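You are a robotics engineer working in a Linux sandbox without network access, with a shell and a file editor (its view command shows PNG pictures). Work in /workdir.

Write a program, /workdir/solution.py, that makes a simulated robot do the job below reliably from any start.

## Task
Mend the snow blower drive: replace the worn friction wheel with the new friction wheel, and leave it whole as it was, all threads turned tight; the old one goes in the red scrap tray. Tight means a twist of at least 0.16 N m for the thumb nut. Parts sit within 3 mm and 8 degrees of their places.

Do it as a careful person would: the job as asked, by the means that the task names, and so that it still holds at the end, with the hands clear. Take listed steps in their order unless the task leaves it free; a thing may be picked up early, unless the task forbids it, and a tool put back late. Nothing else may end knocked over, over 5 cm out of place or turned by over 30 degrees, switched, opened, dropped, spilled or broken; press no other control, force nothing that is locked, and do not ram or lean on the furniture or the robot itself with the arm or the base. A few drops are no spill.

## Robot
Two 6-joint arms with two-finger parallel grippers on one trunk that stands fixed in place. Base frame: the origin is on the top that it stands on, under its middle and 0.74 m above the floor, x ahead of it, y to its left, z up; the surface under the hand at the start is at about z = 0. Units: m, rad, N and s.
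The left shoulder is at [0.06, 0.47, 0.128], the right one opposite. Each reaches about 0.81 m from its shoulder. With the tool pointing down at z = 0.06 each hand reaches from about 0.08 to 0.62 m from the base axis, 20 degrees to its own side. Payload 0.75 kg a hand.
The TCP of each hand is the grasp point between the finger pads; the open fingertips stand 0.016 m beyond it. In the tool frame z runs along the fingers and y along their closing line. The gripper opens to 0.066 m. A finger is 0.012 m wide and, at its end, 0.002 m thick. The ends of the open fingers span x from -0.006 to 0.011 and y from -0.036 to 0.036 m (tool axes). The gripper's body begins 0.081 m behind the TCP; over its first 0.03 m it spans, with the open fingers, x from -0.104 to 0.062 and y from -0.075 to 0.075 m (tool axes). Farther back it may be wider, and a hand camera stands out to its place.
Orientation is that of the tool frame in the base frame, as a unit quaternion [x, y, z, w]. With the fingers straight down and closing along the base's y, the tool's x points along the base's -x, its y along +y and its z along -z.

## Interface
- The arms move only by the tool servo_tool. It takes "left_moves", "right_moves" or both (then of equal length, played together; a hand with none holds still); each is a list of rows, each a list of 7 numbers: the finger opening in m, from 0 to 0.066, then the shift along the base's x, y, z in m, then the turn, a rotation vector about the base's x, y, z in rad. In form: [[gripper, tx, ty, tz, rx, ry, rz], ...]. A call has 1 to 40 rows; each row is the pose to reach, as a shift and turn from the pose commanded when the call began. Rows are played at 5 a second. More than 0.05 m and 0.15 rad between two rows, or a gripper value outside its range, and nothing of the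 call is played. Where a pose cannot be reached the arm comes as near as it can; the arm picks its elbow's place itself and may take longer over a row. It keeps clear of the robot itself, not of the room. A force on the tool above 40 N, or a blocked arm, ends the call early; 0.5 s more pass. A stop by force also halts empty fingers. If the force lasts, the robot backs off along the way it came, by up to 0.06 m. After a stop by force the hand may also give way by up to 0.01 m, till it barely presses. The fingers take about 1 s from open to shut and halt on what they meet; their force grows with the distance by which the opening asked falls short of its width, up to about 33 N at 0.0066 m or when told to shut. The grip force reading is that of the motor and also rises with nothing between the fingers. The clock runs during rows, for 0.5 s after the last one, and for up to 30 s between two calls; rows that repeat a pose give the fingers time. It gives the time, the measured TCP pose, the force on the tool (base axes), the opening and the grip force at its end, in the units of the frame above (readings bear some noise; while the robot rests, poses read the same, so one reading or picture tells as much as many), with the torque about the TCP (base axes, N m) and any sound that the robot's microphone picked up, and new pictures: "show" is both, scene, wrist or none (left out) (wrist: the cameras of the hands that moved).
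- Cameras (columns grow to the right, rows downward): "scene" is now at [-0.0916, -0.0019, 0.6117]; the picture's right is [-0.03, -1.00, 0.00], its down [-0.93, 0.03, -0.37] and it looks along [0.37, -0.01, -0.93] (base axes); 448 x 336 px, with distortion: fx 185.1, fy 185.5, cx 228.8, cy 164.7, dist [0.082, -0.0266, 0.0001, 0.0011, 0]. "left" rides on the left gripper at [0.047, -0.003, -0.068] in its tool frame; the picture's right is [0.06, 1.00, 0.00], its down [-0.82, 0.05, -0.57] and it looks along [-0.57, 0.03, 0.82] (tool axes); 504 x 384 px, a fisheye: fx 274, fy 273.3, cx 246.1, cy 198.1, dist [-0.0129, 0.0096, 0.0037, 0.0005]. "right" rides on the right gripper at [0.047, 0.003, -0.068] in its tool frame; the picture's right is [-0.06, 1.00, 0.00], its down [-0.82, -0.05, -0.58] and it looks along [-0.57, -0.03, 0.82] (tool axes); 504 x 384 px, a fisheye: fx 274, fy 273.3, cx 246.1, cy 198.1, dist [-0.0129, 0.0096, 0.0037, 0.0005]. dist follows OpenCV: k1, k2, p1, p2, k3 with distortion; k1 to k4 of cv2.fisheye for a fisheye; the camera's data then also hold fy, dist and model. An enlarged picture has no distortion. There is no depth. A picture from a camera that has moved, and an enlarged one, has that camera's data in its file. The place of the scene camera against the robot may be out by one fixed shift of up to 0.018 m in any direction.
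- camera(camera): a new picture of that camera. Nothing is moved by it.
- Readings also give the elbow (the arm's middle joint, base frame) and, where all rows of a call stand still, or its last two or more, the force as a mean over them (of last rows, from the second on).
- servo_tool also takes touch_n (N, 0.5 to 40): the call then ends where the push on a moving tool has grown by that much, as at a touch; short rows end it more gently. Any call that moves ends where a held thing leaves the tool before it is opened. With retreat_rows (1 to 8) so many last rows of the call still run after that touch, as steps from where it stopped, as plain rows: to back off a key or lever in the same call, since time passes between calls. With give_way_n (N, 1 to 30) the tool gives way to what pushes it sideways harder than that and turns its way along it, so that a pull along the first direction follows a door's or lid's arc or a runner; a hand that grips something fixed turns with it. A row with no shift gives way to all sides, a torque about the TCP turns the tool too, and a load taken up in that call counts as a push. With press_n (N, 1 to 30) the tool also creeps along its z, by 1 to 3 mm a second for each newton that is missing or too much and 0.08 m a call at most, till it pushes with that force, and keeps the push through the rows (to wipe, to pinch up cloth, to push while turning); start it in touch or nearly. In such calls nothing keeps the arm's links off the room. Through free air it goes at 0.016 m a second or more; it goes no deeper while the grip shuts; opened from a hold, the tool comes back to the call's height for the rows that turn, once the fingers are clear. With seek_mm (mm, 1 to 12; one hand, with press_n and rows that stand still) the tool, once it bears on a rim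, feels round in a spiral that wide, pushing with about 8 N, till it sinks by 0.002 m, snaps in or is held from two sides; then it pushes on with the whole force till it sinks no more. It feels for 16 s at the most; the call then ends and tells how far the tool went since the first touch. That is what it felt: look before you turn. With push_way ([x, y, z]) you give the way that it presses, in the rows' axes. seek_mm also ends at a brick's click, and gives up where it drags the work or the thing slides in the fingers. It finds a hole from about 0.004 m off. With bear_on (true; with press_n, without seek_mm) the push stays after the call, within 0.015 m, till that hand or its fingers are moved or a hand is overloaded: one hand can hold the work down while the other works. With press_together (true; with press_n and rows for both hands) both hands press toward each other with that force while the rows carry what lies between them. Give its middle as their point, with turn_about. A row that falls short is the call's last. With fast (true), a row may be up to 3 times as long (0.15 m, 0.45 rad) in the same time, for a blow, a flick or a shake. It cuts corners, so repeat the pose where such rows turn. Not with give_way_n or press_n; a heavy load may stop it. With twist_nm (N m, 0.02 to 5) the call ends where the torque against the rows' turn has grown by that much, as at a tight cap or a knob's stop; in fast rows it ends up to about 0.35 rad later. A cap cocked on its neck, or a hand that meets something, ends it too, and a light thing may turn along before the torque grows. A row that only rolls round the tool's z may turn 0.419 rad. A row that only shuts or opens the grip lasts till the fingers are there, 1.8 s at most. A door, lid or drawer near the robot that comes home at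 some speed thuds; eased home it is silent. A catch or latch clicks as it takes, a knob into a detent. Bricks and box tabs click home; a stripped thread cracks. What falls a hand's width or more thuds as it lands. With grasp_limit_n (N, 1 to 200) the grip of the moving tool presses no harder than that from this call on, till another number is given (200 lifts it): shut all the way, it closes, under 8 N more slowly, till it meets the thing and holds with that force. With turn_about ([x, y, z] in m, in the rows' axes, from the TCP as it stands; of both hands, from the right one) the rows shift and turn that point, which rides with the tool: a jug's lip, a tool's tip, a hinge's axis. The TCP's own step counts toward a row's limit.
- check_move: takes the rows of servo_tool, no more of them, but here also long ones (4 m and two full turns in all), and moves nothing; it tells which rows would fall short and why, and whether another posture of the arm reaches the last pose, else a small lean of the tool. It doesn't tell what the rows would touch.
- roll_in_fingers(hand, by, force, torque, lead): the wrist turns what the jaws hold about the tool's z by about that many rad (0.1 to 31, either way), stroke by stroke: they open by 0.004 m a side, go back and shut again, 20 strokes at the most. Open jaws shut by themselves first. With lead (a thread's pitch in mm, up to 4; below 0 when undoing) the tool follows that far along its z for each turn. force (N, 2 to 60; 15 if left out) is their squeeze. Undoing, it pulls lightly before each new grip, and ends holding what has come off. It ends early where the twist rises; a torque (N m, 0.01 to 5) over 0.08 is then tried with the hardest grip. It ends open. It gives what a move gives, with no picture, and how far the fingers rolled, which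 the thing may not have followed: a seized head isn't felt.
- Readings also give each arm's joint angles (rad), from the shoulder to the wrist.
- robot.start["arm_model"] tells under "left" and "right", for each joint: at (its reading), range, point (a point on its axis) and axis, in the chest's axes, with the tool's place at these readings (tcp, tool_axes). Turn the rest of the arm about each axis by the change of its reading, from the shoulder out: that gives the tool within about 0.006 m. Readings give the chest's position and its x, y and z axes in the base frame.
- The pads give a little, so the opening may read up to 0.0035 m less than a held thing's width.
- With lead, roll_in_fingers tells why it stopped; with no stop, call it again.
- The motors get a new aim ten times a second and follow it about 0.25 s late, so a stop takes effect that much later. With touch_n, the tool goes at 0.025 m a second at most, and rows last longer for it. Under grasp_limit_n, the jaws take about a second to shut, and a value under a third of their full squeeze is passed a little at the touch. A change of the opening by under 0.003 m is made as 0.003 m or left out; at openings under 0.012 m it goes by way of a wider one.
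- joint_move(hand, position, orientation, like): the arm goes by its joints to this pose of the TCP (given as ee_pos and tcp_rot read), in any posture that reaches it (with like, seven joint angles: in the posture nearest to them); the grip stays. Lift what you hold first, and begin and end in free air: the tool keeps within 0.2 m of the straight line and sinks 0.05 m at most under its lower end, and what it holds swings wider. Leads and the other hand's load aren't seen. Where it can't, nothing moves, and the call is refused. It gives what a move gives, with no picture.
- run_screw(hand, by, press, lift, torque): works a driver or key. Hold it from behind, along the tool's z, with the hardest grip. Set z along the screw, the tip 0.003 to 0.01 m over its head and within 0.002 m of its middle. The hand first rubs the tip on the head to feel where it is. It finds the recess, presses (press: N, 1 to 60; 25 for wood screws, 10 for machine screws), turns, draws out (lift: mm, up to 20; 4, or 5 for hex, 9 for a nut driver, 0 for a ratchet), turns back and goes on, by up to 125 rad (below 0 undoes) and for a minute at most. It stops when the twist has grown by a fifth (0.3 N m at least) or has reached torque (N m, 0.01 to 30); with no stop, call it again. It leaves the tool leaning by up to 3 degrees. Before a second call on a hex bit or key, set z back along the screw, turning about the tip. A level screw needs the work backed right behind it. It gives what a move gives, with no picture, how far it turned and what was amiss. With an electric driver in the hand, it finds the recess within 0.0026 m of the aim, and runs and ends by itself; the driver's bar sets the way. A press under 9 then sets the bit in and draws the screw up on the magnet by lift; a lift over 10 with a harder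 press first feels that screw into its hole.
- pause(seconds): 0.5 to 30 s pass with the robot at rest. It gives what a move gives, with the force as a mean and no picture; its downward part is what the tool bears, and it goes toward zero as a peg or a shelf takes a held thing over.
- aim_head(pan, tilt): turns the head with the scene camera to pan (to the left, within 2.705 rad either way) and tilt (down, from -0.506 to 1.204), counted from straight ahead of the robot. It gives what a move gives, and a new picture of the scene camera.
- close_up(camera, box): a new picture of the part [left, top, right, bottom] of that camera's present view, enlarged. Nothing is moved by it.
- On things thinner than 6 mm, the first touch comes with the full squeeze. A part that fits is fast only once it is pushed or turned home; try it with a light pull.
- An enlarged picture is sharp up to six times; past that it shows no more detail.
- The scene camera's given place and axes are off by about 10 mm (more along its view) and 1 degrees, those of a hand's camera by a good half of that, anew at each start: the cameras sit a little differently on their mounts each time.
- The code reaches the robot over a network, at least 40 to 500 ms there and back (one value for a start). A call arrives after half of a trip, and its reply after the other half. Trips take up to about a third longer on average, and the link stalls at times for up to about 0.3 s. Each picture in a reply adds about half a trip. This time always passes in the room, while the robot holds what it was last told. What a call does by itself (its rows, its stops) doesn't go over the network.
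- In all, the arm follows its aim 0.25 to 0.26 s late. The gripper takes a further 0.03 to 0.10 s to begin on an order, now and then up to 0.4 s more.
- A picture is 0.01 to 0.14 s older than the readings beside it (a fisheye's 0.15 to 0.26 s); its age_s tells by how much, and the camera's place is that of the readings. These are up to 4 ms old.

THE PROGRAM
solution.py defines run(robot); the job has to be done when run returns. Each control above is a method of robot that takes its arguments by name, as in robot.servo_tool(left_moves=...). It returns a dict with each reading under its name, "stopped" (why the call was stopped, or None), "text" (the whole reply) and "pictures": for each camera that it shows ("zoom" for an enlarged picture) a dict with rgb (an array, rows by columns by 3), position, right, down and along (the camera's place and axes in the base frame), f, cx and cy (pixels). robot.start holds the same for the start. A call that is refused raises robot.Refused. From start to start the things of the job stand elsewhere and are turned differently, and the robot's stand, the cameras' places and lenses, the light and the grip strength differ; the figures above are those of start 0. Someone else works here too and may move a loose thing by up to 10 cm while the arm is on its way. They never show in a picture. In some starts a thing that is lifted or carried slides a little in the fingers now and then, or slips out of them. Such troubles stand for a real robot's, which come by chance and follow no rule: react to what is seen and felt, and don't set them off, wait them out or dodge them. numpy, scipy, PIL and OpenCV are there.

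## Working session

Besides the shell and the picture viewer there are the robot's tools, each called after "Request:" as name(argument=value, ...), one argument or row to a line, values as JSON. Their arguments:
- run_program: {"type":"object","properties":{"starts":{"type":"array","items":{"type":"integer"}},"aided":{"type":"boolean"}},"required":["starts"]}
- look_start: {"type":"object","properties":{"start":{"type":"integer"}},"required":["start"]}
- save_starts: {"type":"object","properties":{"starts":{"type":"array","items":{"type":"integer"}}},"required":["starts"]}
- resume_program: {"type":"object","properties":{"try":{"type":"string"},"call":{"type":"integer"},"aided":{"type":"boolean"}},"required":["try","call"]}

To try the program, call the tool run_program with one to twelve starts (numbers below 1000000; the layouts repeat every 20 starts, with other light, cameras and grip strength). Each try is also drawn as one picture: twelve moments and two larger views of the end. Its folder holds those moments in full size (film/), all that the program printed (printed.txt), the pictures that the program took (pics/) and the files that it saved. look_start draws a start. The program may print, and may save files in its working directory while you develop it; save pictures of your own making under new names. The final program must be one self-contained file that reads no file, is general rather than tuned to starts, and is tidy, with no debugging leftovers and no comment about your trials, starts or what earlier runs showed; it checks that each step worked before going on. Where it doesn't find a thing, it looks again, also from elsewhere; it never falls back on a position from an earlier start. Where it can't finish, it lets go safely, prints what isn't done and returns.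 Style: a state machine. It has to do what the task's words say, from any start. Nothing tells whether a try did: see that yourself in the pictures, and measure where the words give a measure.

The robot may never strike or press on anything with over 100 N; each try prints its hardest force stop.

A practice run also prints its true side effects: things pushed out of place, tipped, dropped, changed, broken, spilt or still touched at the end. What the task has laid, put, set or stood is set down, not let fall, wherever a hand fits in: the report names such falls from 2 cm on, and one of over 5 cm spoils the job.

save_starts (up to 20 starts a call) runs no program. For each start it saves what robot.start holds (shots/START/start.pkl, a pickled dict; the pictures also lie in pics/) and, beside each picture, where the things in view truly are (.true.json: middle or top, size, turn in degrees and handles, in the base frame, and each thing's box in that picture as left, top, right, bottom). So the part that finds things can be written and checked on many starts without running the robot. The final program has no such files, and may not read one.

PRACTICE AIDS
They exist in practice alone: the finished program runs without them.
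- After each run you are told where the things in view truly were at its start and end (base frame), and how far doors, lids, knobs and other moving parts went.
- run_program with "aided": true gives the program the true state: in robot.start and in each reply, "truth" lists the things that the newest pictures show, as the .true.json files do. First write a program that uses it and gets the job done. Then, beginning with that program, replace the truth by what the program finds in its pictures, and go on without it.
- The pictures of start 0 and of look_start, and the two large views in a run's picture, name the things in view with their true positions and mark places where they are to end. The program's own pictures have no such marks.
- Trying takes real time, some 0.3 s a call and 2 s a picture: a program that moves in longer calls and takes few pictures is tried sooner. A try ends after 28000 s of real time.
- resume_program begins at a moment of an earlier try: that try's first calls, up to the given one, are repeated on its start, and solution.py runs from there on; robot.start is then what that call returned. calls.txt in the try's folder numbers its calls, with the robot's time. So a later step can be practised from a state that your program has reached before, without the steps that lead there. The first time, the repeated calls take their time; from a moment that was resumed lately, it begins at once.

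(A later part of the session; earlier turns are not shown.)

```bash
cd /workdir/runs; cat 022_start2/notes.txt | grep -v " stroke " | cut -c1-210 | sed -n 1,260p
```

```text
0 state === SURVEY t=0 wall=0
13 scan drive 0.68 [0.292,-0.034]
16 meet r 0.99 bearing:1.00 foot:0.68 nut:0.98 plate:0.99 post:0.96 shaft:0.92 x[-0.2,-1.0,2.7,-0.9,-0.4,2.1] err[0.0,0.0,0.0,0.0,0.0,0.0] z186 hd61
22 meet l 0.99 bearing:1.00 foot:0.96 nut:0.99 plate:0.99 post:0.82 shaft:1.00 x[0.2,0.9,-0.4,0.4,0.3,-0.6] err[0.0,0.0,0.0,0.0,0.0,0.0] z188 hd-66
26 scan scrap tray 0.99 [0.29,0.22]
27 scan new wheel 0.9 [0.424,-0.228]
28 state === PULL_BEARING t=47 wall=31
28 plan bearing right lean 0 cost 1.2 hd 90->60 end [0.205,-0.2,0.0]
32 drive r 0.99 bearing:1.00 foot:0.67 nut:0.98 plate:1.00 post:0.95 shaft:0.92 x[0.0,0.2,-0.0,0.1,-0.1,0.3] err[0.2,-0.8,-2.6,0.9,0.4,2.9] z152 hd90
34 drive r 0.99 bearing:1.00 foot:0.58 nut:0.97 plate:1.00 post:0.89 shaft:0.92 x[0.1,0.0,-0.1,0.0,0.1,-0.0] err[0.2,-1.0,-2.6,0.8,0.5,2.7] z145 hd90
40 clasp bearing [292.0,-52.2,121.0] F[0.5,0.6,5.5] T[-0.08,0.08,0.04] w38.8   [([0.29, -0.05, 0.111], -90.0, 0)]
43 held r 1.00 bearing:1.00 x[0.1,-0.0,0.1,-0.0,0.3,-0.0] pad[0.4,-0.0,0.1] axis[-0.4,-0.0]
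47 held r 1.00 bearing:1.00 x[-0.0,0.0,0.1,-0.1,-0.1,0.0] pad[0.4,-0.0,0.2] axis[-0.3,-0.1]
47 see r 1.00 new:0.67 tyre:1.00 x[0.6,-0.5,0.2,0.2,0.1,0.0] at[425.0,-230.7,0.2] yaw5.4 [([0.423, -0.23, 0.012], -14.0, 0)]
47 holes r 1.00 hole:0.83 new:0.58 tyre:1.00 x[0.2,-0.0,-1.8,-1.2,0.3,0.1] at[425.1,-230.9,-1.6] yaw-44.0 [([0.423, -0.23, 0.012], -14.0, 0)]
55 lower [0.1,-0.5] [19.4,0.6,-0.4,-0.8] u-0.6 F[-0.2,0.7,1.9] T[0.13,0.0,0.03] w38.8 row 7 (right hand): TOUCH 
56 lower [0.3,-0.6] [19.4,0.5,-0.4,-0.6] u-0.6 F[0.5,0.0,0.8] T[0.1,0.02,0.03] w38.8 row 3 (right hand): TOUCH 
58 release bearing [205.1,-201.1,16.4] F[0.3,0.1,-0.5] T[0.01,-0.02,-0.05] w56.8   [([0.203, -0.199, 0.006], -121.0, 0)]
60 see r 1.00 bearing:1.00 x[0.8,-1.8,-0.3,0.1,-0.1,0.0] at[205.1,-202.6,-0.3] yaw-30.2 [([0.203, -0.199, 0.006], -121.0, 0)]
60 state === UNDO_NUTS t=93 wall=50
65 sag [-0.4,1.9,-0.1] [-0.7,-1.2,0.0]
67 drive r 0.98 foot:1.00 nut:0.97 plate:0.99 post:0.92 x[-0.0,0.2,0.4,0.1,-0.4,-0.1] err[0.1,-1.0,-2.6,0.9,0.4,2.7] z151 hd130
69 drive r 0.98 foot:0.68 nut:0.98 plate:0.97 post:0.78 x[0.1,-0.3,-0.5,0.1,0.1,-0.0] err[0.1,-1.2,-3.0,0.8,0.8,2.7] z114 hd130
124 pull 0.0 F[1.9,2.0,5.1] T[-0.15,0.19,-0.05] w25.5 row 4 (right hand): TOUCH  [([0.34, -0.05, 0.08], -95.0, 0)]
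128 pull 13.2 F[-0.3,-2.0,-1.1] T[0.02,-0.04,-0.07] w25.5   [([0.338, -0.052, 0.094], -5.0, 1)]
130 held r 1.00 foot:0.75 nut:1.00 x[0.7,-0.1,-1.1,0.1,1.3,0.0] pad[-1.1,-0.0,-5.7] axis[-1.0,0.1]
139 held r 1.00 foot:0.67 nut:1.00 x[-0.1,-0.1,0.3,-0.2,0.1,0.0] pad[-1.2,-0.2,-5.4] axis[-1.1,-0.1]
139 see r 1.00 bearing:1.00 x[-0.5,-1.5,-0.2,0.0,-0.1,-0.0] at[203.7,-203.6,-0.2] yaw-30.2 [([0.203, -0.199, 0.006], -121.0, 0)]
139 see r 0.99 new:0.97 tyre:1.00 x[0.6,-1.7,-2.5,-0.2,1.2,-0.0] at[425.1,-231.9,-2.5] yaw5.4 [([0.423, -0.23, 0.012], -14.0, 0)]
139 holes r 0.99 hole:0.17 new:0.97 tyre:1.00 x[-0.1,-0.1,-0.1,-0.2,0.1,-0.5] at[425.0,-231.9,-2.5] yaw-41.6 [([0.423, -0.23, 0.012], -14.0, 0)]
148 lower [1.5,0.3] [19.8,1.0,-1.0,-0.0] u-0.2 F[0.5,0.5,2.2] T[0.06,-0.05,0.0] w25.5 row 7 (right hand): TOUCH 
149 lower [2.1,0.9] [19.6,1.2,-1.1,0.1] u-0.4 F[0.6,0.0,2.2] T[0.1,-0.05,0.02] w25.5 row 3 (right hand): TOUCH 
151 release thumb nut [290.0,-225.6,29.8] F[1.1,0.1,-0.9] T[0.05,-0.04,0.03] w43.5   [([0.29, -0.223, 0.017], -176.0, 0)]
153 see r 1.00 nut:1.00 post:1.00 x[2.0,1.9,-0.3,-0.0,0.0,-0.0] at[290.4,-226.4,-0.3] yaw-169.4 [([0.29, -0.223, 0.017], -176.0, 0)]
153 state === UNDO_NUTS t=268 wall=113
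157 sag [-0.2,0.4,-0.0] [-0.8,-1.5,0.0]
159 drive r 1.00 nut:1.00 plate:1.00 post:1.00 shaft:0.83 stud:0.88 x[-0.0,0.2,-0.4,-0.1,0.2,0.0] err[0.3,-1.2,-3.0,0.6,0.9,2.7] z151 hd70
161 drive r 0.94 foot:0.08 nut:0.90 plate:0.96 post:1.00 shaft:0.79 stud:1.00 x[0.0,-0.1,-0.3,0.0,0.3,0.3] err[0.3,-1.4,-2.5,0.7,0.7,2.7] z115 hd70
211 pull 14.2 F[-1.1,-0.2,-2.1] T[0.05,-0.03,-0.03] w25.2   [([0.264, -0.008, 0.095], -69.0, 1)]
213 held r 0.97 foot:0.67 nut:0.97 x[0.9,-0.1,-0.4,-0.0,1.5,0.0] pad[-0.2,-0.1,0.7] axis[-1.6,-0.0]
220 held r 0.82 foot:0.67 nut:0.82 x[0.0,0.0,-0.2,-0.1,0.0,0.0] pad[-0.1,-0.0,0.5] axis[-1.6,-0.2]
220 see r 1.00 bearing:1.00 x[-1.0,-1.9,0.3,-0.1,-0.0,-0.0] at[203.1,-203.7,0.3] yaw-30.2 [([0.203, -0.199, 0.006], -121.0, 0)]
220 see r 1.00 nut:1.00 post:1.00 x[-0.5,-0.9,-1.6,0.0,0.0,0.0] at[290.7,-225.4,-1.6] yaw-169.4 [([0.29, -0.223, 0.017], -176.0, 0)]
220 see r 0.98 new:0.96 tyre:1.00 x[0.4,-2.1,-1.3,-0.7,0.9,0.0] at[425.0,-232.4,-1.3] yaw5.4 [([0.423, -0.23, 0.012], -14.0, 0)]
220 holes r 0.97 hole:0.43 new:0.92 tyre:1.00 x[0.3,0.5,-0.4,0.0,0.2,0.0] at[425.3,-231.9,-1.7] yaw-8.1 [([0.423, -0.23, 0.012], -14.0, 0)]
228 lower [1.0,-0.8] [19.6,-0.1,-0.2,0.3] u-0.4 F[1.8,0.4,0.3] T[0.06,-0.02,-0.03] w25.2 row 6 (right hand): TOUCH 
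229 lower [0.9,-0.9] [19.5,0.1,-0.2,0.1] u-0.5 F[0.8,0.8,1.9] T[0.09,-0.05,-0.01] w25.2 row 2 (right hand): TOUCH 
231 release thumb nut [239.8,-276.6,35.8] F[0.0,-0.2,-1.3] T[0.06,-0.07,-0.03] w43.2   [([0.239, -0.274, 0.017], 171.0, 0)]
233 see r 1.00 nut:1.00 post:1.00 x[1.9,0.2,-0.2,-0.0,0.0,-0.0] at[240.1,-277.6,-0.2] yaw-119.5 [([0.239, -0.274, 0.017], 171.0, 0)]
233 state === UNDO_NUTS t=427 wall=165
238 sag [0.0,0.2,-0.0] [-0.9,-1.6,0.0]
240 drive r 0.99 nut:1.00 plate:0.98 post:1.00 stud:0.81 x[-0.7,-0.4,-0.2,0.2,0.1,0.1] err[0.2,-1.0,-2.6,0.8,0.5,2.7] z155 hd10
242 drive r 0.96 foot:0.00 nut:0.93 plate:0.97 post:1.00 stud:0.92 x[-0.8,0.8,-0.0,-0.2,0.1,-0.2] err[0.9,-0.6,-2.4,0.7,0.4,2.6] z116 hd10
291 pull 12.9 F[0.4,0.4,-2.4] T[0.02,0.01,-0.02] w25.5   [([0.264, -0.096, 0.093], -70.0, 1)]
293 held r 1.00 foot:0.67 nut:1.00 x[0.9,-0.0,-0.2,-0.1,1.4,0.0] pad[0.6,-0.0,-1.0] axis[-1.6,-0.1]
299 held r 1.00 foot:0.67 nut:1.00 x[-0.2,-0.1,0.1,-0.1,0.5,0.0] pad[0.4,-0.1,-0.9] axis[-2.1,-0.2]
299 see r 1.00 bearing:1.00 x[-2.0,-2.1,0.2,-0.0,0.1,-0.0] at[202.1,-203.3,0.2] yaw-30.2 [([0.203, -0.199, 0.006], -121.0, 0)]
299 see r 1.00 foot:0.92 nut:1.00 post:0.86 x[1.4,0.3,0.6,0.0,-0.1,0.0] at[289.1,-226.9,0.6] yaw-169.4 [([0.29, -0.223, 0.017], -176.0, 0)]
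299 see r 1.00 foot:0.58 nut:1.00 post:0.58 x[0.9,-0.4,0.6,0.2,-0.1,0.0] at[239.4,-278.2,0.6] yaw-119.5 [([0.239, -0.274, 0.017], 171.0, 0)]
299 see r 1.00 hub:0.83 new:1.00 tyre:1.00 x[0.1,-0.9,-1.6,-0.0,0.2,-0.0] at[424.6,-231.2,-1.6] yaw5.4 [([0.423, -0.23, 0.012], -14.0, 0)]
299 holes r 1.00 hole:0.88 hub:0.82 new:1.00 tyre:1.00 x[-0.0,-0.2,0.1,-0.0,-0.0,-0.2] at[424.5,-231.3,-1.5] yaw-42.8 [([0.423, -0.23, 0.012], -14.0, 0)]
305 lower [0.3,0.2] [20.7,-0.0,0.1,0.2] u0.7 F[0.3,0.3,1.0] T[0.0,-0.07,0.01] w25.5 row 7 (right hand): TOUCH 
306 lower [-0.6,-1.0] [20.7,-0.2,0.3,-0.1] u0.7 F[0.0,0.4,0.9] T[0.03,-0.04,-0.04] w25.5 row 3 (right hand): TOUCH 
308 release thumb nut [308.2,-296.4,34.2] F[-0.9,-1.5,0.0] T[0.05,-0.03,0.01] w43.5   [([0.308, -0.294, 0.017], -141.0, 0)]
310 see r 1.00 nut:1.00 post:1.00 x[0.7,-1.5,-0.8,0.0,0.1,0.0] at[308.2,-297.2,-0.8] yaw-69.7 [([0.308, -0.294, 0.017], -141.0, 0)]
310 state === UNDO_NUTS t=586 wall=218
310 state === LIFT_PLATE t=586 wall=218
310 plan clamp plate right lean 0 cost 2.1 hd 100->10 end [0.365,-0.4,0.0]
314 drive r 1.00 plate:1.00 shaft:0.75 stud:0.78 x[-0.1,0.9,0.2,-0.4,-0.2,-0.1] err[0.2,-1.0,-2.6,0.8,0.5,2.7] z155 hd101
316 drive r 0.98 plate:0.98 shaft:0.54 stud:0.96 x[0.1,-0.5,-0.4,0.1,0.2,0.1] err[0.3,-1.9,-2.8,1.3,0.7,2.7] z109 hd100
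322 clasp clamp plate [292.0,-52.4,73.2] F[-2.0,-1.4,3.9] T[0.18,-0.22,0.05] w51.3   [([0.29, -0.05, 0.061], -90.0, 0)]
326 held r 1.00 hole:0.88 plate:1.00 x[-0.3,0.2,0.6,0.2,-0.4,-0.0] pad[-0.3,0.2,0.3] axis[0.9,0.2]
332 held r 0.96 hole:0.96 plate:0.96 x[0.3,0.1,0.2,0.1,-0.2,-0.1] pad[-0.0,0.3,0.5] axis[1.1,0.3]
332 see r 0.47 foot:0.08 nut:0.47 post:0.20 x[-0.4,0.6,-0.4,-0.0,0.0,0.0] at[376.9,-270.5,-0.4] yaw-169.4 [([0.308, -0.294, 0.017], -141.0, 0)]
332 see r 0.11 foot:0.00 nut:0.11 post:0.00 x[-2.9,-0.1,0.5,-0.0,-0.0,0.0] at[300.5,-272.8,0.5] yaw-119.5 [([0.308, -0.294, 0.017], -141.0, 0)]
332 see r 1.00 foot:1.00 nut:1.00 post:0.96 x[-0.5,-2.2,0.3,-0.0,-0.1,-0.0] at[306.0,-297.7,0.3] yaw-69.7 [([0.308, -0.294, 0.017], -141.0, 0)]
332 see r 1.00 new:1.00 tyre:1.00 x[-3.9,0.5,-0.5,0.2,0.2,-0.0] at[420.4,-230.1,-0.5] yaw5.4 [([0.423, -0.23, 0.012], -14.0, 0)]
332 holes r 1.00 hole:0.92 new:1.00 tyre:1.00 x[-0.6,0.6,-1.3,-0.4,0.5,-0.3] at[420.4,-229.3,-1.8] yaw-39.9 [([0.423, -0.23, 0.012], -14.0, 0)]
338 lower [-0.5,0.5] [19.0,-0.3,0.7,0.5] u-1.0 F[2.4,0.1,2.6] T[0.09,0.15,0.04] w51.3 row 6 (right hand): TOUCH 
339 lower [-0.6,0.5] [19.0,-0.3,0.7,0.5] u-1.0 F[-0.6,1.0,2.9] T[0.1,-0.01,-0.06] w51.3 row 3 (right hand): TOUCH 
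341 release clamp plate [363.8,-400.2,21.3] F[0.4,0.9,-0.4] T[-0.01,0.04,0.03] w66.0   [([0.363, -0.399, 0.008], -180.0, 0)]
343 see r 0.89 plate:0.89 x[1.8,-3.0,0.2,0.8,0.1,-0.0] at[361.4,-401.3,0.2] yaw-88.8 [([0.363, -0.399, 0.008], -180.0, 0)]
343 holes r 0.88 hole:1.00 plate:0.88 x[-0.1,0.3,0.0,-0.5,-0.2,-0.2] at[361.7,-401.3,0.2] yaw-89.1 [([0.363, -0.399, 0.008], -180.0, 0)]
343 state === SCRAP_WHEEL t=634 wall=238
343 plan worn wheel left lean 6 cost 6.2 hd 140->-90 end [0.291,0.22,0.004]
348 tray l 1.00  x[3.7,-3.5,-1.2,-0.2,0.0,0.4] 
348 plan worn wheel left lean 6 cost 3.5 hd -70->-40 end [0.283,0.217,0.004]
351 drive l 0.97 hub:0.74 shaft:0.96 stud:0.94 worn:0.97 x[-0.0,0.0,0.0,0.1,-0.2,0.3] err[1.6,-5.6,0.2,-0.4,-0.3,0.6] z152 hd-70
354 drive l 0.99 hub:0.89 shaft:0.92 stud:0.97 worn:0.99 x[0.1,1.1,-0.3,-0.1,0.1,0.1] err[1.6,-5.6,0.2,-0.6,-0.1,0.3] z113 hd-70
361 clasp worn wheel [292.1,-53.6,76.2] F[0.4,-3.3,1.6] T[0.13,0.18,-0.01] w39.4   [([0.29, -0.051, 0.062], -90.0, 0)]
364 held l 1.00 hub:0.88 worn:1.00 x[0.1,0.0,0.2,0.4,-0.0,-0.1] pad[-0.7,-0.0,1.3] axis[-6.1,0.4]
369 held l 0.92 hub:0.88 worn:0.92 x[0.1,0.0,0.0,0.1,0.0,-0.0] pad[-0.6,0.0,1.4] axis[-6.1,0.5]
377 lower [3.4,-3.3] [22.4,-0.5,-0.7,0.0] u6.4 F[1.2,-0.7,1.3] T[-0.23,0.04,0.07] w39.4 row 6 (left hand): TOUCH 
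378 lower [3.0,-2.6] [22.5,-0.5,-0.8,0.0] u6.5 F[-0.7,1.2,-0.8] T[-0.2,-0.02,0.02] w39.4 row 3 (left hand): TOUCH 
380 release worn wheel [284.6,215.3,30.4] F[-0.6,0.5,-0.6] T[0.02,0.01,-0.02] w57.5   [([0.283, 0.216, 0.016], -60.0, 0)]
382 see l 0.99 hub:0.97 worn:0.99 x[-1.2,0.8,-0.1,0.3,-0.2,0.0] at[284.5,214.1,3.9] yaw30.2 [([0.283, 0.216, 0.016], -60.0, 0)]
382 state === SCRAP_WHEEL t=691 wall=260
382 state === FIT_WHEEL t=691 wall=260
382 plan new wheel right lean 0 cost 2.4 hd -20->95 end [0.292,-0.054,0.05]
389 see r 1.00 hub:0.74 new:1.00 tyre:1.00 x[-1.2,-1.9,-2.0,-0.5,0.6,0.0] at[423.3,-232.2,-2.0] yaw5.4 [([0.423, -0.23, 0.012], -14.0, 0)]
389 holes r 1.00 hole:1.00 hub:0.79 new:1.00 tyre:1.00 x[0.1,-0.3,0.1,0.5,0.2,-0.5] at[423.2,-232.5,-1.9] yaw-43.1 [([0.423, -0.23, 0.012], -14.0, 0)]
389 plan new wheel right lean 0 cost 2.8 hd -20->23 end [0.292,-0.054,0.05]
393 drive r 0.88 flange:0.88 shaft:0.88 stud:0.92 x[0.0,0.5,0.2,-0.2,0.0,-0.1] err[0.9,-0.6,-2.4,0.7,0.4,2.6] z164 hd23
396 see r 0.99 hub:0.73 new:0.99 tyre:1.00 x[-0.6,-0.2,-2.1,-0.2,-0.0,0.0] at[423.2,-232.2,-2.1] yaw-43.0 [([0.423, -0.23, 0.012], -14.0, 0)]
396 holes r 0.99 hole:1.00 hub:0.76 new:0.99 tyre:1.00 x[0.0,-0.1,0.1,0.2,0.1,0.1] at[423.1,-232.3,-2.0] yaw-43.0 [([0.423, -0.23, 0.012], -14.0, 0)]
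401 see r 0.97 hub:0.65 new:0.95 tyre:1.00 x[0.4,0.4,-0.0,-0.3,0.5,-0.0] at[423.9,-232.3,-0.0] yaw-43.0 [([0.423, -0.23, 0.012], -14.0, 0)]
401 holes r 0.98 hole:0.96 hub:0.71 new:0.96 tyre:1.00 x[-0.4,-0.3,0.1,0.5,-0.4,0.0] at[423.3,-232.2,0.0] yaw-43.0 [([0.423, -0.23, 0.012], -14.0, 0)]
407 clasp new wheel [423.8,-233.6,24.4] F[1.0,2.5,2.9] T[-0.36,0.11,0.0] w39.4   [([0.423, -0.231, 0.012], -14.0, 0)]
410 held r 0.99 hole:0.90 hub:0.65 new:0.98 tyre:1.00 x[0.0,-0.4,-0.3,0.2,-0.2,0.0] pad[-0.5,-0.4,-0.9] axis[-0.2,0.2]
415 held r 0.98 hole:0.72 hub:0.77 new:1.00 tyre:0.96 x[-0.0,-0.1,-0.0,-0.1,-0.1,-0.1] pad[-0.5,-0.5,-0.9] axis[-0.2,0.1]
421 held r 0.99 hole:0.79 hub:0.62 new:1.00 tyre:0.98 x[0.1,0.1,0.1,0.1,-0.1,-0.0] pad[-0.4,-0.4,-0.8] axis[-0.1,0.2]
426 lower [0.6,0.4] [8.3,1.3,-0.6,-0.2] u92.3 F[0.1,0.7,-2.2] T[-0.05,0.01,0.04] w39.4  
427 lower [-0.1,-0.5] [1.6,1.3,-0.7,-0.2] u85.6 F[1.5,0.5,-2.1] T[0.0,0.02,0.03] w39.4  
427 feel underside 85.6 rim 119.5 floor 88.0 [0.0,0.0] 0.0 [([0.29, -0.051, 0.1], 30.0, 1)]
432 held r 1.00 hole:0.83 hub:0.62 new:1.00 tyre:1.00 x[0.2,0.3,0.1,0.3,-0.1,-0.0] pad[-0.3,-0.1,-0.7] axis[0.0,0.5]
437 lower [0.1,0.2] [5.8,0.2,-0.5,0.4] u51.8 F[-0.7,0.3,-2.2] T[-0.05,0.05,0.04] w39.4  
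438 lower [-0.0,0.1] [2.0,0.3,-0.6,0.4] u48.0 F[-0.3,-0.8,-1.3] T[0.16,-0.06,-0.04] w39.4 row 4 (right hand): TOUCH 
439 lower [-0.0,0.1] [2.0,0.3,-0.6,0.4] u48.0 F[0.3,-0.5,-1.4] T[0.16,-0.07,0.0] w39.4 row 4 (right hand): TOUCH 
439 feel underside 48.0 rim 70.0 floor 50.0 [0.0,0.0] 0.0 [([0.29, -0.051, 0.062], 30.0, 0)]
441 release new wheel [293.3,-53.5,72.3] F[1.1,2.6,1.0] T[-0.04,0.03,-0.04] w57.5   [([0.29, -0.051, 0.062], 30.0, 0)]
443 drive r 1.00 hub:0.84 new:1.00 shaft:0.83 stud:0.89 tyre:1.00 x[0.8,1.1,-2.7,-0.7,0.2,-0.4] err[0.9,-1.1,-2.6,0.9,0.4,2.6] z164 hd24
443 state === FIT_PLATE t=783 wall=291
443 plan clamp plate right lean 0 cost 2.1 hd 10->99 end [0.292,-0.054,0.053]
447 see r 0.90 plate:0.90 x[-0.0,0.5,0.2,-0.0,0.4,-0.0] at[361.8,-401.1,0.2] yaw-89.1 [([0.363, -0.399, 0.008], -180.0, 0)]
447 holes r 0.90 hole:1.00 plate:0.90 x[-0.0,0.0,0.0,-0.1,-0.1,0.0] at[361.8,-401.0,0.2] yaw-89.0 [([0.363, -0.399, 0.008], -180.0, 0)]
447 plan clamp plate right lean 0 cost 2.1 hd 10->99 end [0.292,-0.054,0.053]
449 see r 0.90 plate:0.90 x[-0.0,0.2,0.1,0.1,-0.2,-0.0] at[362.2,-401.3,0.1] yaw-89.0 [([0.363, -0.399, 0.008], -180.0, 0)]
449 holes r 0.91 hole:1.00 plate:0.91 x[0.0,0.1,0.1,-0.2,-0.0,-0.0] at[362.3,-401.3,0.2] yaw-89.0 [([0.363, -0.399, 0.008], -180.0, 0)]
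452 see r 0.89 plate:0.89 x[-0.3,-0.4,-0.2,0.6,0.2,-0.0] at[361.9,-400.8,-0.2] yaw-89.1 [([0.363, -0.399, 0.008], -180.0, 0)]
452 holes r 0.90 hole:1.00 plate:0.90 x[-0.1,0.1,0.0,-0.1,-0.2,0.0] at[362.0,-400.7,-0.1] yaw-89.0 [([0.363, -0.399, 0.008], -180.0, 0)]
458 clasp clamp plate [361.6,-400.6,20.4] F[-0.6,-1.6,2.3] T[0.3,-0.02,-0.02] w51.3   [([0.363, -0.399, 0.008], -180.0, 0)]
460 held r 0.97 hole:0.97 plate:0.97 x[-0.2,0.0,-0.1,-0.2,0.1,-0.2] pad[-1.8,0.0,-0.2] axis[0.1,-0.2]
466 held r 0.96 hole:0.92 plate:0.96 x[-0.1,0.1,0.0,0.1,-0.0,0.1] pad[-1.9,0.1,-0.2] axis[0.1,-0.1]
474 held r 0.97 hole:0.94 plate:0.97 x[0.1,0.0,0.0,0.0,0.1,-0.1] pad[-1.8,0.1,-0.2] axis[0.0,-0.0]
481 lower [-0.9,-0.4] [3.9,1.3,-0.6,-0.0] u52.9 F[0.7,1.3,0.8] T[-0.19,0.13,0.03] w51.3 row 9 (right hand): TOUCH 
482 lower [-1.0,0.3] [3.8,1.6,-0.5,-0.1] u52.8 F[0.6,0.0,4.4] T[-0.2,0.4,0.07] w51.3  
482 feel underside 52.8 rim 74.0 floor 53.0 [0.0,0.0] 0.0 [([0.289, -0.05, 0.062], -90.0, 1)]
484 release clamp plate [291.1,-54.1,73.0] F[-0.1,1.6,0.1] T[-0.06,-0.01,0.02] w66.0   [([0.289, -0.05, 0.061], -90.0, 0)]
486 drive r 0.99 hub:0.93 plate:0.98 rim:0.46 shaft:0.88 stud:0.86 tyre:1.00 x[0.2,0.4,-2.7,-0.1,0.3,-0.1] err[0.3,-1.9,-2.8,1.3,0.7,2.7] z160 hd99
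486 state === SCREW_NUTS t=843 wall=314
486 plan thumb nut right lean 0 cost 2.2 hd 50->140 end [0.342,-0.054,0.063]
490 see r 1.00 nut:1.00 post:1.00 x[-0.2,0.3,-0.8,0.0,-0.0,-0.0] at[290.7,-226.6,-0.8] yaw-169.4 [([0.29, -0.223, 0.017], -176.0, 0)]
492 see r 0.97 foot:0.00 nut:0.97 post:1.00 x[0.3,-0.1,1.4,-0.0,-0.0,-0.0] at[290.4,-226.6,1.4] yaw-169.4 [([0.29, -0.223, 0.017], -176.0, 0)]
497 clasp thumb nut [292.0,-224.3,34.7] F[0.1,0.1,6.5] T[-0.12,0.09,0.05] w25.5   [([0.29, -0.223, 0.017], -176.0, 0)]
499 held r 1.00 foot:0.58 nut:1.00 x[-0.3,0.0,0.5,0.0,1.2,0.0] pad[0.9,0.0,0.1] axis[-0.6,0.0]
504 held r 1.00 foot:0.58 nut:1.00 x[-0.3,0.0,0.0,0.1,0.0,-0.0] pad[0.6,0.0,0.2] axis[-0.7,0.1]
504 drive r 0.95 hub:0.50 plate:0.93 rim:0.88 stud:0.85 tyre:0.96 x[-2.4,1.0,-1.1,-0.7,-0.8,-0.3] err[0.1,-1.2,-3.0,0.8,0.8,2.7] z169 hd140
509 held r 1.00 foot:0.67 nut:1.00 x[0.0,0.0,-0.2,-0.2,0.5,0.0] pad[0.6,0.1,-0.0] axis[-1.2,-0.1]
509 drive r 0.80 hub:0.83 plate:0.71 rim:0.68 stud:0.67 tyre:0.89 x[0.9,-1.0,0.3,0.2,-0.3,-0.3] err[2.6,-2.2,-1.9,1.5,1.6,3.0] z116 hd141
515 lower [1.8,-0.0] [4.2,-0.4,-1.0,0.7] u63.8 F[0.8,1.3,1.6] T[-0.32,0.26,-0.01] w25.5 row 4 (right hand): TOUCH 
516 lower [1.8,-0.0] [4.2,-0.2,-1.1,0.6] u63.8 F[2.8,3.6,1.3] T[-0.2,0.16,0.02] w25.5 row 2 (right hand): TOUCH 
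516 feel underside 63.8 rim 70.0 floor 63.5 [0.0,0.0] 0.0 [([0.34, -0.05, 0.08], -85.0, 0)]
518 release thumb nut [342.0,-52.3,100.0] F[-0.1,1.3,-0.6] T[-0.02,0.01,0.0] w35.7   [([0.34, -0.05, 0.08], -85.0, 0)]
518 state === SCREW_NUTS t=886 wall=329
520 sag [1.0,-0.5,0.0] [-1.7,-1.8,0.0]
522 drive r 0.89 hub:0.92 nut:0.93 plate:0.78 post:1.00 rim:0.62 shaft:0.58 stud:0.71 tyre:1.00 x[0.5,0.9,-1.8,0.5,1.1,0.9] err[1.7,-1.2,-2.2,1.3,1.9,3.2] z150 hd-138
525 drive r 0.76 foot:0.00 hub:0.92 nut:0.88 plate:0.51 post:0.86 rim:0.41 shaft:0.50 stud:0.58 tyre:0.96 x[0.2,-0.1,0.4,0.2,0.2,0.2] err[1.2,-2.1,-0.4,0.8,0.8,2.4] z119 hd-139
575 twist 0.07 left 1 F[0.8,0.8,4.2] T[-0.41,0.07,0.07] w25.2   [([0.34, -0.05, 0.073], 29.0, 0)]
578 twist 0.05 left 0 F[0.5,-1.0,4.2] T[-0.34,-0.02,0.05] w25.2   [([0.34, -0.05, 0.073], -61.0, 0)]
581 twist -0.29 left 56 F[-0.4,-0.1,-0.9] T[-0.11,0.02,-0.29] w25.2 row 8 (right hand): the torque grew by the amount asked  [([0.34, -0.05, 0.073], -95.0, 0)]
582 twist 0.33 left 53 F[1.4,1.9,0.0] T[-0.26,-0.08,0.33] w25.2   [([0.34, -0.05, 0.073], -98.0, 0)]
583 twist 0.45 left 48 F[-0.3,-0.1,-2.2] T[-0.29,-0.07,0.45] w25.2   [([0.34, -0.05, 0.073], -102.0, 0)]
584 twist -0.00 left 0 F[-0.9,-0.9,0.3] T[0.02,-0.06,0.0] w35.4   [([0.34, -0.05, 0.073], -102.0, 0)]
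584 state === SCREW_NUTS t=1024 wall=369
584 plan thumb nut right lean 0 cost 1.4 hd 50->80 end [0.267,-0.011,0.063]
590 see r 1.00 nut:1.00 post:1.00 x[0.2,-0.1,-0.1,-0.0,0.0,-0.0] at[240.0,-277.8,-0.1] yaw-119.5 [([0.239, -0.274, 0.017], 171.0, 0)]
592 see r 1.00 foot:0.25 nut:1.00 post:1.00 x[-0.1,-0.2,1.2,-0.0,-0.0,-0.0] at[239.8,-277.7,1.2] yaw-119.5 [([0.239, -0.274, 0.017], 171.0, 0)]
597 clasp thumb nut [240.5,-275.9,35.4] F[1.0,-0.6,5.8] T[-0.03,0.01,-0.04] w25.2   [([0.239, -0.273, 0.017], 171.0, 0)]
599 held r 1.00 foot:0.58 nut:1.00 x[0.1,-0.0,0.3,-0.0,1.0,-0.0] pad[0.2,-0.0,0.7] axis[-0.4,-0.0]
604 held r 0.79 foot:0.75 nut:0.79 x[-0.1,-0.3,0.2,-0.1,0.8,0.0] pad[0.1,-0.3,0.9] axis[-1.2,-0.1]
604 drive r 0.91 foot:0.83 hub:1.00 nut:0.95 plate:0.82 post:1.00 rim:0.32 shaft:0.96 stud:0.88 tyre:0.98 x[1.0,0.4,-2.3,-0.8,0.6,0.0] err[0.3,-1.4,-2.5,0.7,0.7,2.7] z171 hd80
607 held r 0.97 foot:0.50 nut:0.97 x[-0.1,0.1,-0.1,-0.1,0.1,0.0] pad[-0.0,-0.2,0.9] axis[-1.3,-0.2]
607 drive r 0.71 foot:0.00 hub:1.00 nut:0.53 plate:0.62 post:0.55 rim:0.15 shaft:0.58 stud:0.50 tyre:0.97 x[-0.2,-1.0,0.4,0.5,0.1,0.1] err[-0.7,-1.9,-0.2,1.5,0.1,2.7] z119 hd81
612 lower [-0.3,-0.2] [6.4,-0.3,-0.1,0.3] u65.9 F[-0.3,-1.9,-2.2] T[0.28,-0.13,0.0] w25.2 row 4 (right hand): TOUCH 
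613 lower [-0.2,0.4] [6.4,-0.0,-0.2,0.3] u65.9 F[-0.7,0.0,0.1] T[-0.04,-0.03,0.0] w25.2  
614 lower [-0.3,0.2] [6.0,0.2,-0.1,0.3] u65.5 F[-0.7,-0.9,-1.0] T[0.03,-0.04,-0.01] w25.2 row 3 (right hand): TOUCH 
615 lower [-0.3,-0.1] [6.1,0.2,-0.1,0.3] u65.6 F[-0.3,-3.2,-1.5] T[0.06,-0.05,0.0] w25.2 row 4 (right hand): TOUCH 
615 feel underside 65.6 rim 70.0 floor 63.5 [0.0,0.0] 0.0 [([0.265, -0.007, 0.08], -159.0, 0)]
617 release thumb nut [266.1,-10.6,102.2] F[-0.4,-1.2,-0.1] T[0.03,-0.07,-0.01] w35.4   [([0.265, -0.007, 0.08], -159.0, 0)]
617 state === SCREW_NUTS t=1070 wall=385
620 sag [-1.6,0.7,-0.0] [-0.5,-1.5,0.0]
622 drive r 0.82 hub:1.00 nut:0.78 plate:0.66 post:0.50 rim:0.16 shaft:1.00 stud:0.71 tyre:1.00 x[-0.2,0.9,-0.2,0.2,-0.8,-0.1] err[-0.4,-0.8,-0.6,1.0,-0.0,2.6] z150 hd171
624 drive r 0.80 foot:0.00 hub:1.00 nut:0.71 plate:0.67 post:0.50 rim:0.17 shaft:0.92 stud:0.75 tyre:1.00 x[0.1,-0.6,0.5,0.2,0.1,0.1] err[-0.2,-1.7,-0.4,0.8,0.7,2.7] z123 hd171
672 twist 0.08 left 0 F[2.6,7.2,-4.1] T[0.16,-0.1,0.08] w25.5   [([0.265, -0.007, 0.073], -79.0, 0)]
675 twist -0.34 left 9 F[0.4,0.1,0.2] T[-0.09,-0.02,-0.34] w25.5 row 19 (right hand): the torque grew by the amount asked  [([0.265, -0.007, 0.073], -170.0, 0)]
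676 twist 0.34 left 5 F[1.2,0.6,-0.3] T[-0.07,-0.1,0.34] w25.5   [([0.265, -0.007, 0.073], -173.0, 0)]
679 twist -0.34 left 95 F[-0.3,-0.5,0.2] T[0.09,-0.13,-0.34] w25.5 row 4 (right hand): the torque grew by the amount asked  [([0.265, -0.007, 0.073], -173.0, 0)]
680 twist 0.35 left 92 F[2.0,0.0,2.2] T[-0.06,-0.02,0.35] w25.5   [([0.265, -0.007, 0.073], -176.0, 0)]
681 twist 0.47 left 87 F[0.8,0.7,0.1] T[-0.09,-0.03,0.47] w25.2   [([0.265, -0.007, 0.073], -177.0, 0)]
682 twist 0.07 left 0 F[0.5,0.6,-0.6] T[0.0,-0.01,0.07] w35.4   [([0.265, -0.007, 0.073], -176.0, 0)]
682 state === SCREW_NUTS t=1213 wall=424
682 plan thumb nut right lean 0 cost 0.9 hd 30->60 end [0.267,-0.097,0.063]
687 see r 1.00 nut:1.00 post:1.00 x[-0.1,0.2,-0.8,0.0,0.0,-0.0] at[308.4,-297.2,-0.8] yaw-69.7 [([0.308, -0.294, 0.017], -141.0, 0)]
691 see r 1.00 foot:0.08 nut:1.00 post:1.00 x[-0.4,-0.4,0.5,-0.1,0.0,-0.0] at[307.9,-296.9,0.5] yaw-69.7 [([0.308, -0.294, 0.017], -141.0, 0)]
697 clasp thumb nut [309.6,-297.2,35.7] F[-0.5,0.2,2.5] T[0.09,-0.09,-0.01] w25.2   [([0.308, -0.295, 0.017], -140.0, 0)]
699 held r 1.00 foot:0.67 nut:1.00 x[0.8,-0.1,0.3,-0.0,1.5,0.0] pad[0.8,-0.1,1.0] axis[-3.3,-0.0]
704 held r 1.00 foot:0.67 nut:1.00 x[0.0,-0.1,-0.7,-0.1,0.3,0.0] pad[0.9,-0.2,0.2] axis[-3.6,-0.1]
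704 drive r 0.78 nut:0.42 plate:0.55 post:0.58 rim:0.50 shaft:0.75 stud:0.83 tyre:1.00 x[0.5,2.8,-0.5,-1.4,0.6,0.0] err[0.2,-0.8,-2.6,0.9,0.4,2.9] z167 hd60
711 held r 1.00 foot:0.75 nut:1.00 x[0.1,0.0,-0.1,-0.2,0.4,0.0] pad[1.0,-0.2,0.1] axis[-4.0,-0.3]
711 drive r 0.65 hub:1.00 nut:0.75 plate:0.29 post:0.58 rim:0.39 shaft:0.83 stud:0.58 tyre:0.97 x[-0.7,-2.0,0.0,0.5,0.0,0.5] err[-0.3,-3.6,-2.2,2.3,-0.2,2.9] z118 hd60
711 drive r 0.65 hub:1.00 nut:0.75 plate:0.26 post:0.58 rim:0.37 shaft:0.83 stud:0.58 tyre:1.00 x[-0.6,-2.2,0.0,0.6,-0.0,0.6] err[-0.3,-3.6,-2.2,2.3,-0.2,2.9] z118 hd60
716 lower [-0.5,-0.3] [4.4,0.4,-0.2,-0.7] u63.9 F[0.9,0.4,-2.3] T[0.08,0.04,0.03] w25.2 row 5 (right hand): TOUCH 
717 lower [-0.7,-0.6] [4.4,0.4,0.1,-0.9] u63.9 F[-0.4,-1.8,0.2] T[-0.01,-0.05,-0.02] w25.2 row 4 (right hand): TOUCH 
717 feel underside 63.9 rim 70.0 floor 63.5 [0.0,0.0] 0.0 [([0.265, -0.094, 0.08], -110.0, 0)]
719 release thumb nut [268.3,-96.0,99.2] F[1.2,2.1,-0.1] T[-0.06,0.06,0.0] w35.4   [([0.265, -0.094, 0.08], -110.0, 0)]
719 state === SCREW_NUTS t=1266 wall=443
724 sag [0.6,0.0,-0.0] [-0.8,-1.8,0.0]
726 drive r 0.87 foot:1.00 hub:1.00 nut:0.98 plate:0.88 post:0.97 rim:0.70 tyre:0.70 x[0.7,0.0,-1.4,0.0,-0.1,-0.1] err[0.9,-0.6,-2.4,0.7,0.4,2.6] z156 hd111
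728 drive r 0.67 foot:0.72 hub:0.75 nut:0.94 plate:0.70 post:0.90 rim:0.53 tyre:0.31 x[0.1,0.1,0.4,0.1,0.1,0.0] err[0.2,-0.7,-0.9,0.7,0.4,2.6] z122 hd110
728 drive r 0.67 foot:0.76 hub:0.75 nut:0.93 plate:0.70 post:0.90 rim:0.53 tyre:0.31 x[0.1,0.1,0.4,0.1,0.1,0.0] err[0.2,-0.7,-0.9,0.7,0.4,2.6] z122 hd110
775 twist 0.08 left 0 F[1.8,-1.8,4.7] T[-0.49,-0.18,0.08] w25.5   [([0.265, -0.093, 0.073], -36.0, 0)]
778 twist -0.32 left 16 F[-0.2,0.6,-2.2] T[-0.07,-0.18,-0.32] w25.2 row 17 (right hand): the torque grew by the amount asked  [([0.265, -0.093, 0.073], -120.0, 0)]
779 twist 0.36 left 13 F[-0.6,0.0,-1.6] T[-0.05,-0.12,0.36] w25.2   [([0.265, -0.093, 0.073], -123.0, 0)]
780 twist 0.49 left 8 F[0.1,0.2,3.1] T[-0.26,-0.09,0.49] w25.2   [([0.265, -0.093, 0.073], -127.0, 0)]
781 twist 0.07 left 0 F[0.2,0.5,0.3] T[0.04,-0.04,0.07] w35.4   [([0.265, -0.093, 0.073], -127.0, 0)]
781 state === SCREW_NUTS t=1404 wall=484
781 state === PUSH_BEARING t=1404 wall=484
781 plan bearing right lean 0 cost 1.2 hd 60->90 end [0.292,-0.054,0.105]
786 see r 1.00 bearing:1.00 x[0.3,-0.1,-0.5,0.1,-0.1,0.0] at[205.1,-202.8,-0.5] yaw-30.2 [([0.203, -0.199, 0.006], -121.0, 0)]
789 see r 1.00 bearing:1.00 x[-0.5,-0.2,0.6,0.0,0.0,0.0] at[204.4,-202.7,0.6] yaw-30.2 [([0.203, -0.199, 0.006], -121.0, 0)]
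795 clasp bearing [204.1,-203.1,15.2] F[0.6,-0.8,6.1] T[-0.14,0.12,0.02] w38.8   [([0.203, -0.199, 0.006], -121.0, 0)]
797 held r 1.00 bearing:1.00 x[-0.2,-0.0,-0.0,-0.1,0.6,0.0] pad[-2.1,-0.0,-0.8] axis[-1.1,-0.1]
801 held r 1.00 bearing:1.00 x[0.0,0.0,-0.0,-0.1,0.1,0.0] pad[-2.0,-0.0,-0.8] axis[-1.2,-0.2]
801 drive r 0.93 foot:0.67 hub:1.00 nut:0.88 plate:0.94 post:1.00 rim:0.65 tyre:1.00 x[-0.4,-0.3,-2.1,0.0,-0.1,0.1] err[0.2,-1.0,-2.6,0.8,0.5,2.7] z148 hd90
806 held r 1.00 bearing:1.00 x[0.1,0.0,-0.1,-0.1,0.1,0.0] pad[-2.0,-0.0,-0.9] axis[-1.3,-0.3]
806 drive r 0.93 foot:0.83 hub:0.92 nut:0.88 plate:0.93 post:1.00 rim:0.77 shaft:0.25 tyre:1.00 x[0.1,-0.2,0.3,0.3,0.0,0.0] err[0.6,-0.6,-0.5,0.8,0.6,2.6] z145 hd90
811 lower [0.4,0.1] [4.8,0.2,-0.0,-0.0] u109.8 F[0.4,2.6,0.6] T[-0.02,-0.02,0.04] w38.8  
812 lower [0.4,0.3] [2.9,0.4,-0.2,-0.0] u107.9 F[0.8,0.8,4.2] T[-0.14,0.02,0.0] w38.8 row 4 (right hand): TOUCH 
813 lower [0.3,0.4] [2.8,0.7,-0.4,-0.0] u107.8 F[-0.4,-0.6,4.3] T[-0.08,0.06,-0.05] w38.8  
813 feel underside 107.8 rim 119.5 floor 109.0 [0.0,0.0] 0.0 [([0.29, -0.05, 0.113], -90.0, 2)]
817 press u107.7 F[-0.4,-2.9,3.9] T[0.04,0.04,0.01] w38.8   [([0.29, -0.05, 0.112], -91.0, 1)]
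821 press u104.8 F[-0.2,-1.9,5.6] T[0.11,0.02,0.01] w38.8   [([0.29, -0.05, 0.112], -91.0, 1)]
826 press u98.3 F[-1.7,1.0,2.0] T[0.11,-0.19,-0.04] w38.8   [([0.29, -0.05, 0.111], -91.0, 0)]
828 release bearing [290.6,-53.8,111.6] F[-0.6,-1.9,-0.4] T[0.07,0.0,-0.05] w56.8   [([0.29, -0.05, 0.111], -91.0, 0)]
829 state === INSPECT t=1469 wall=506
831 drive r 0.89 bearing:1.00 foot:1.00 hub:0.33 nut:0.99 plate:0.75 post:0.83 rim:0.46 shaft:0.83 tyre:0.84 x[0.1,0.7,-0.7,-0.4,0.2,0.2] err[0.2,-0.8,-2.6,0.9,0.4,2.9] z162 hd61
```

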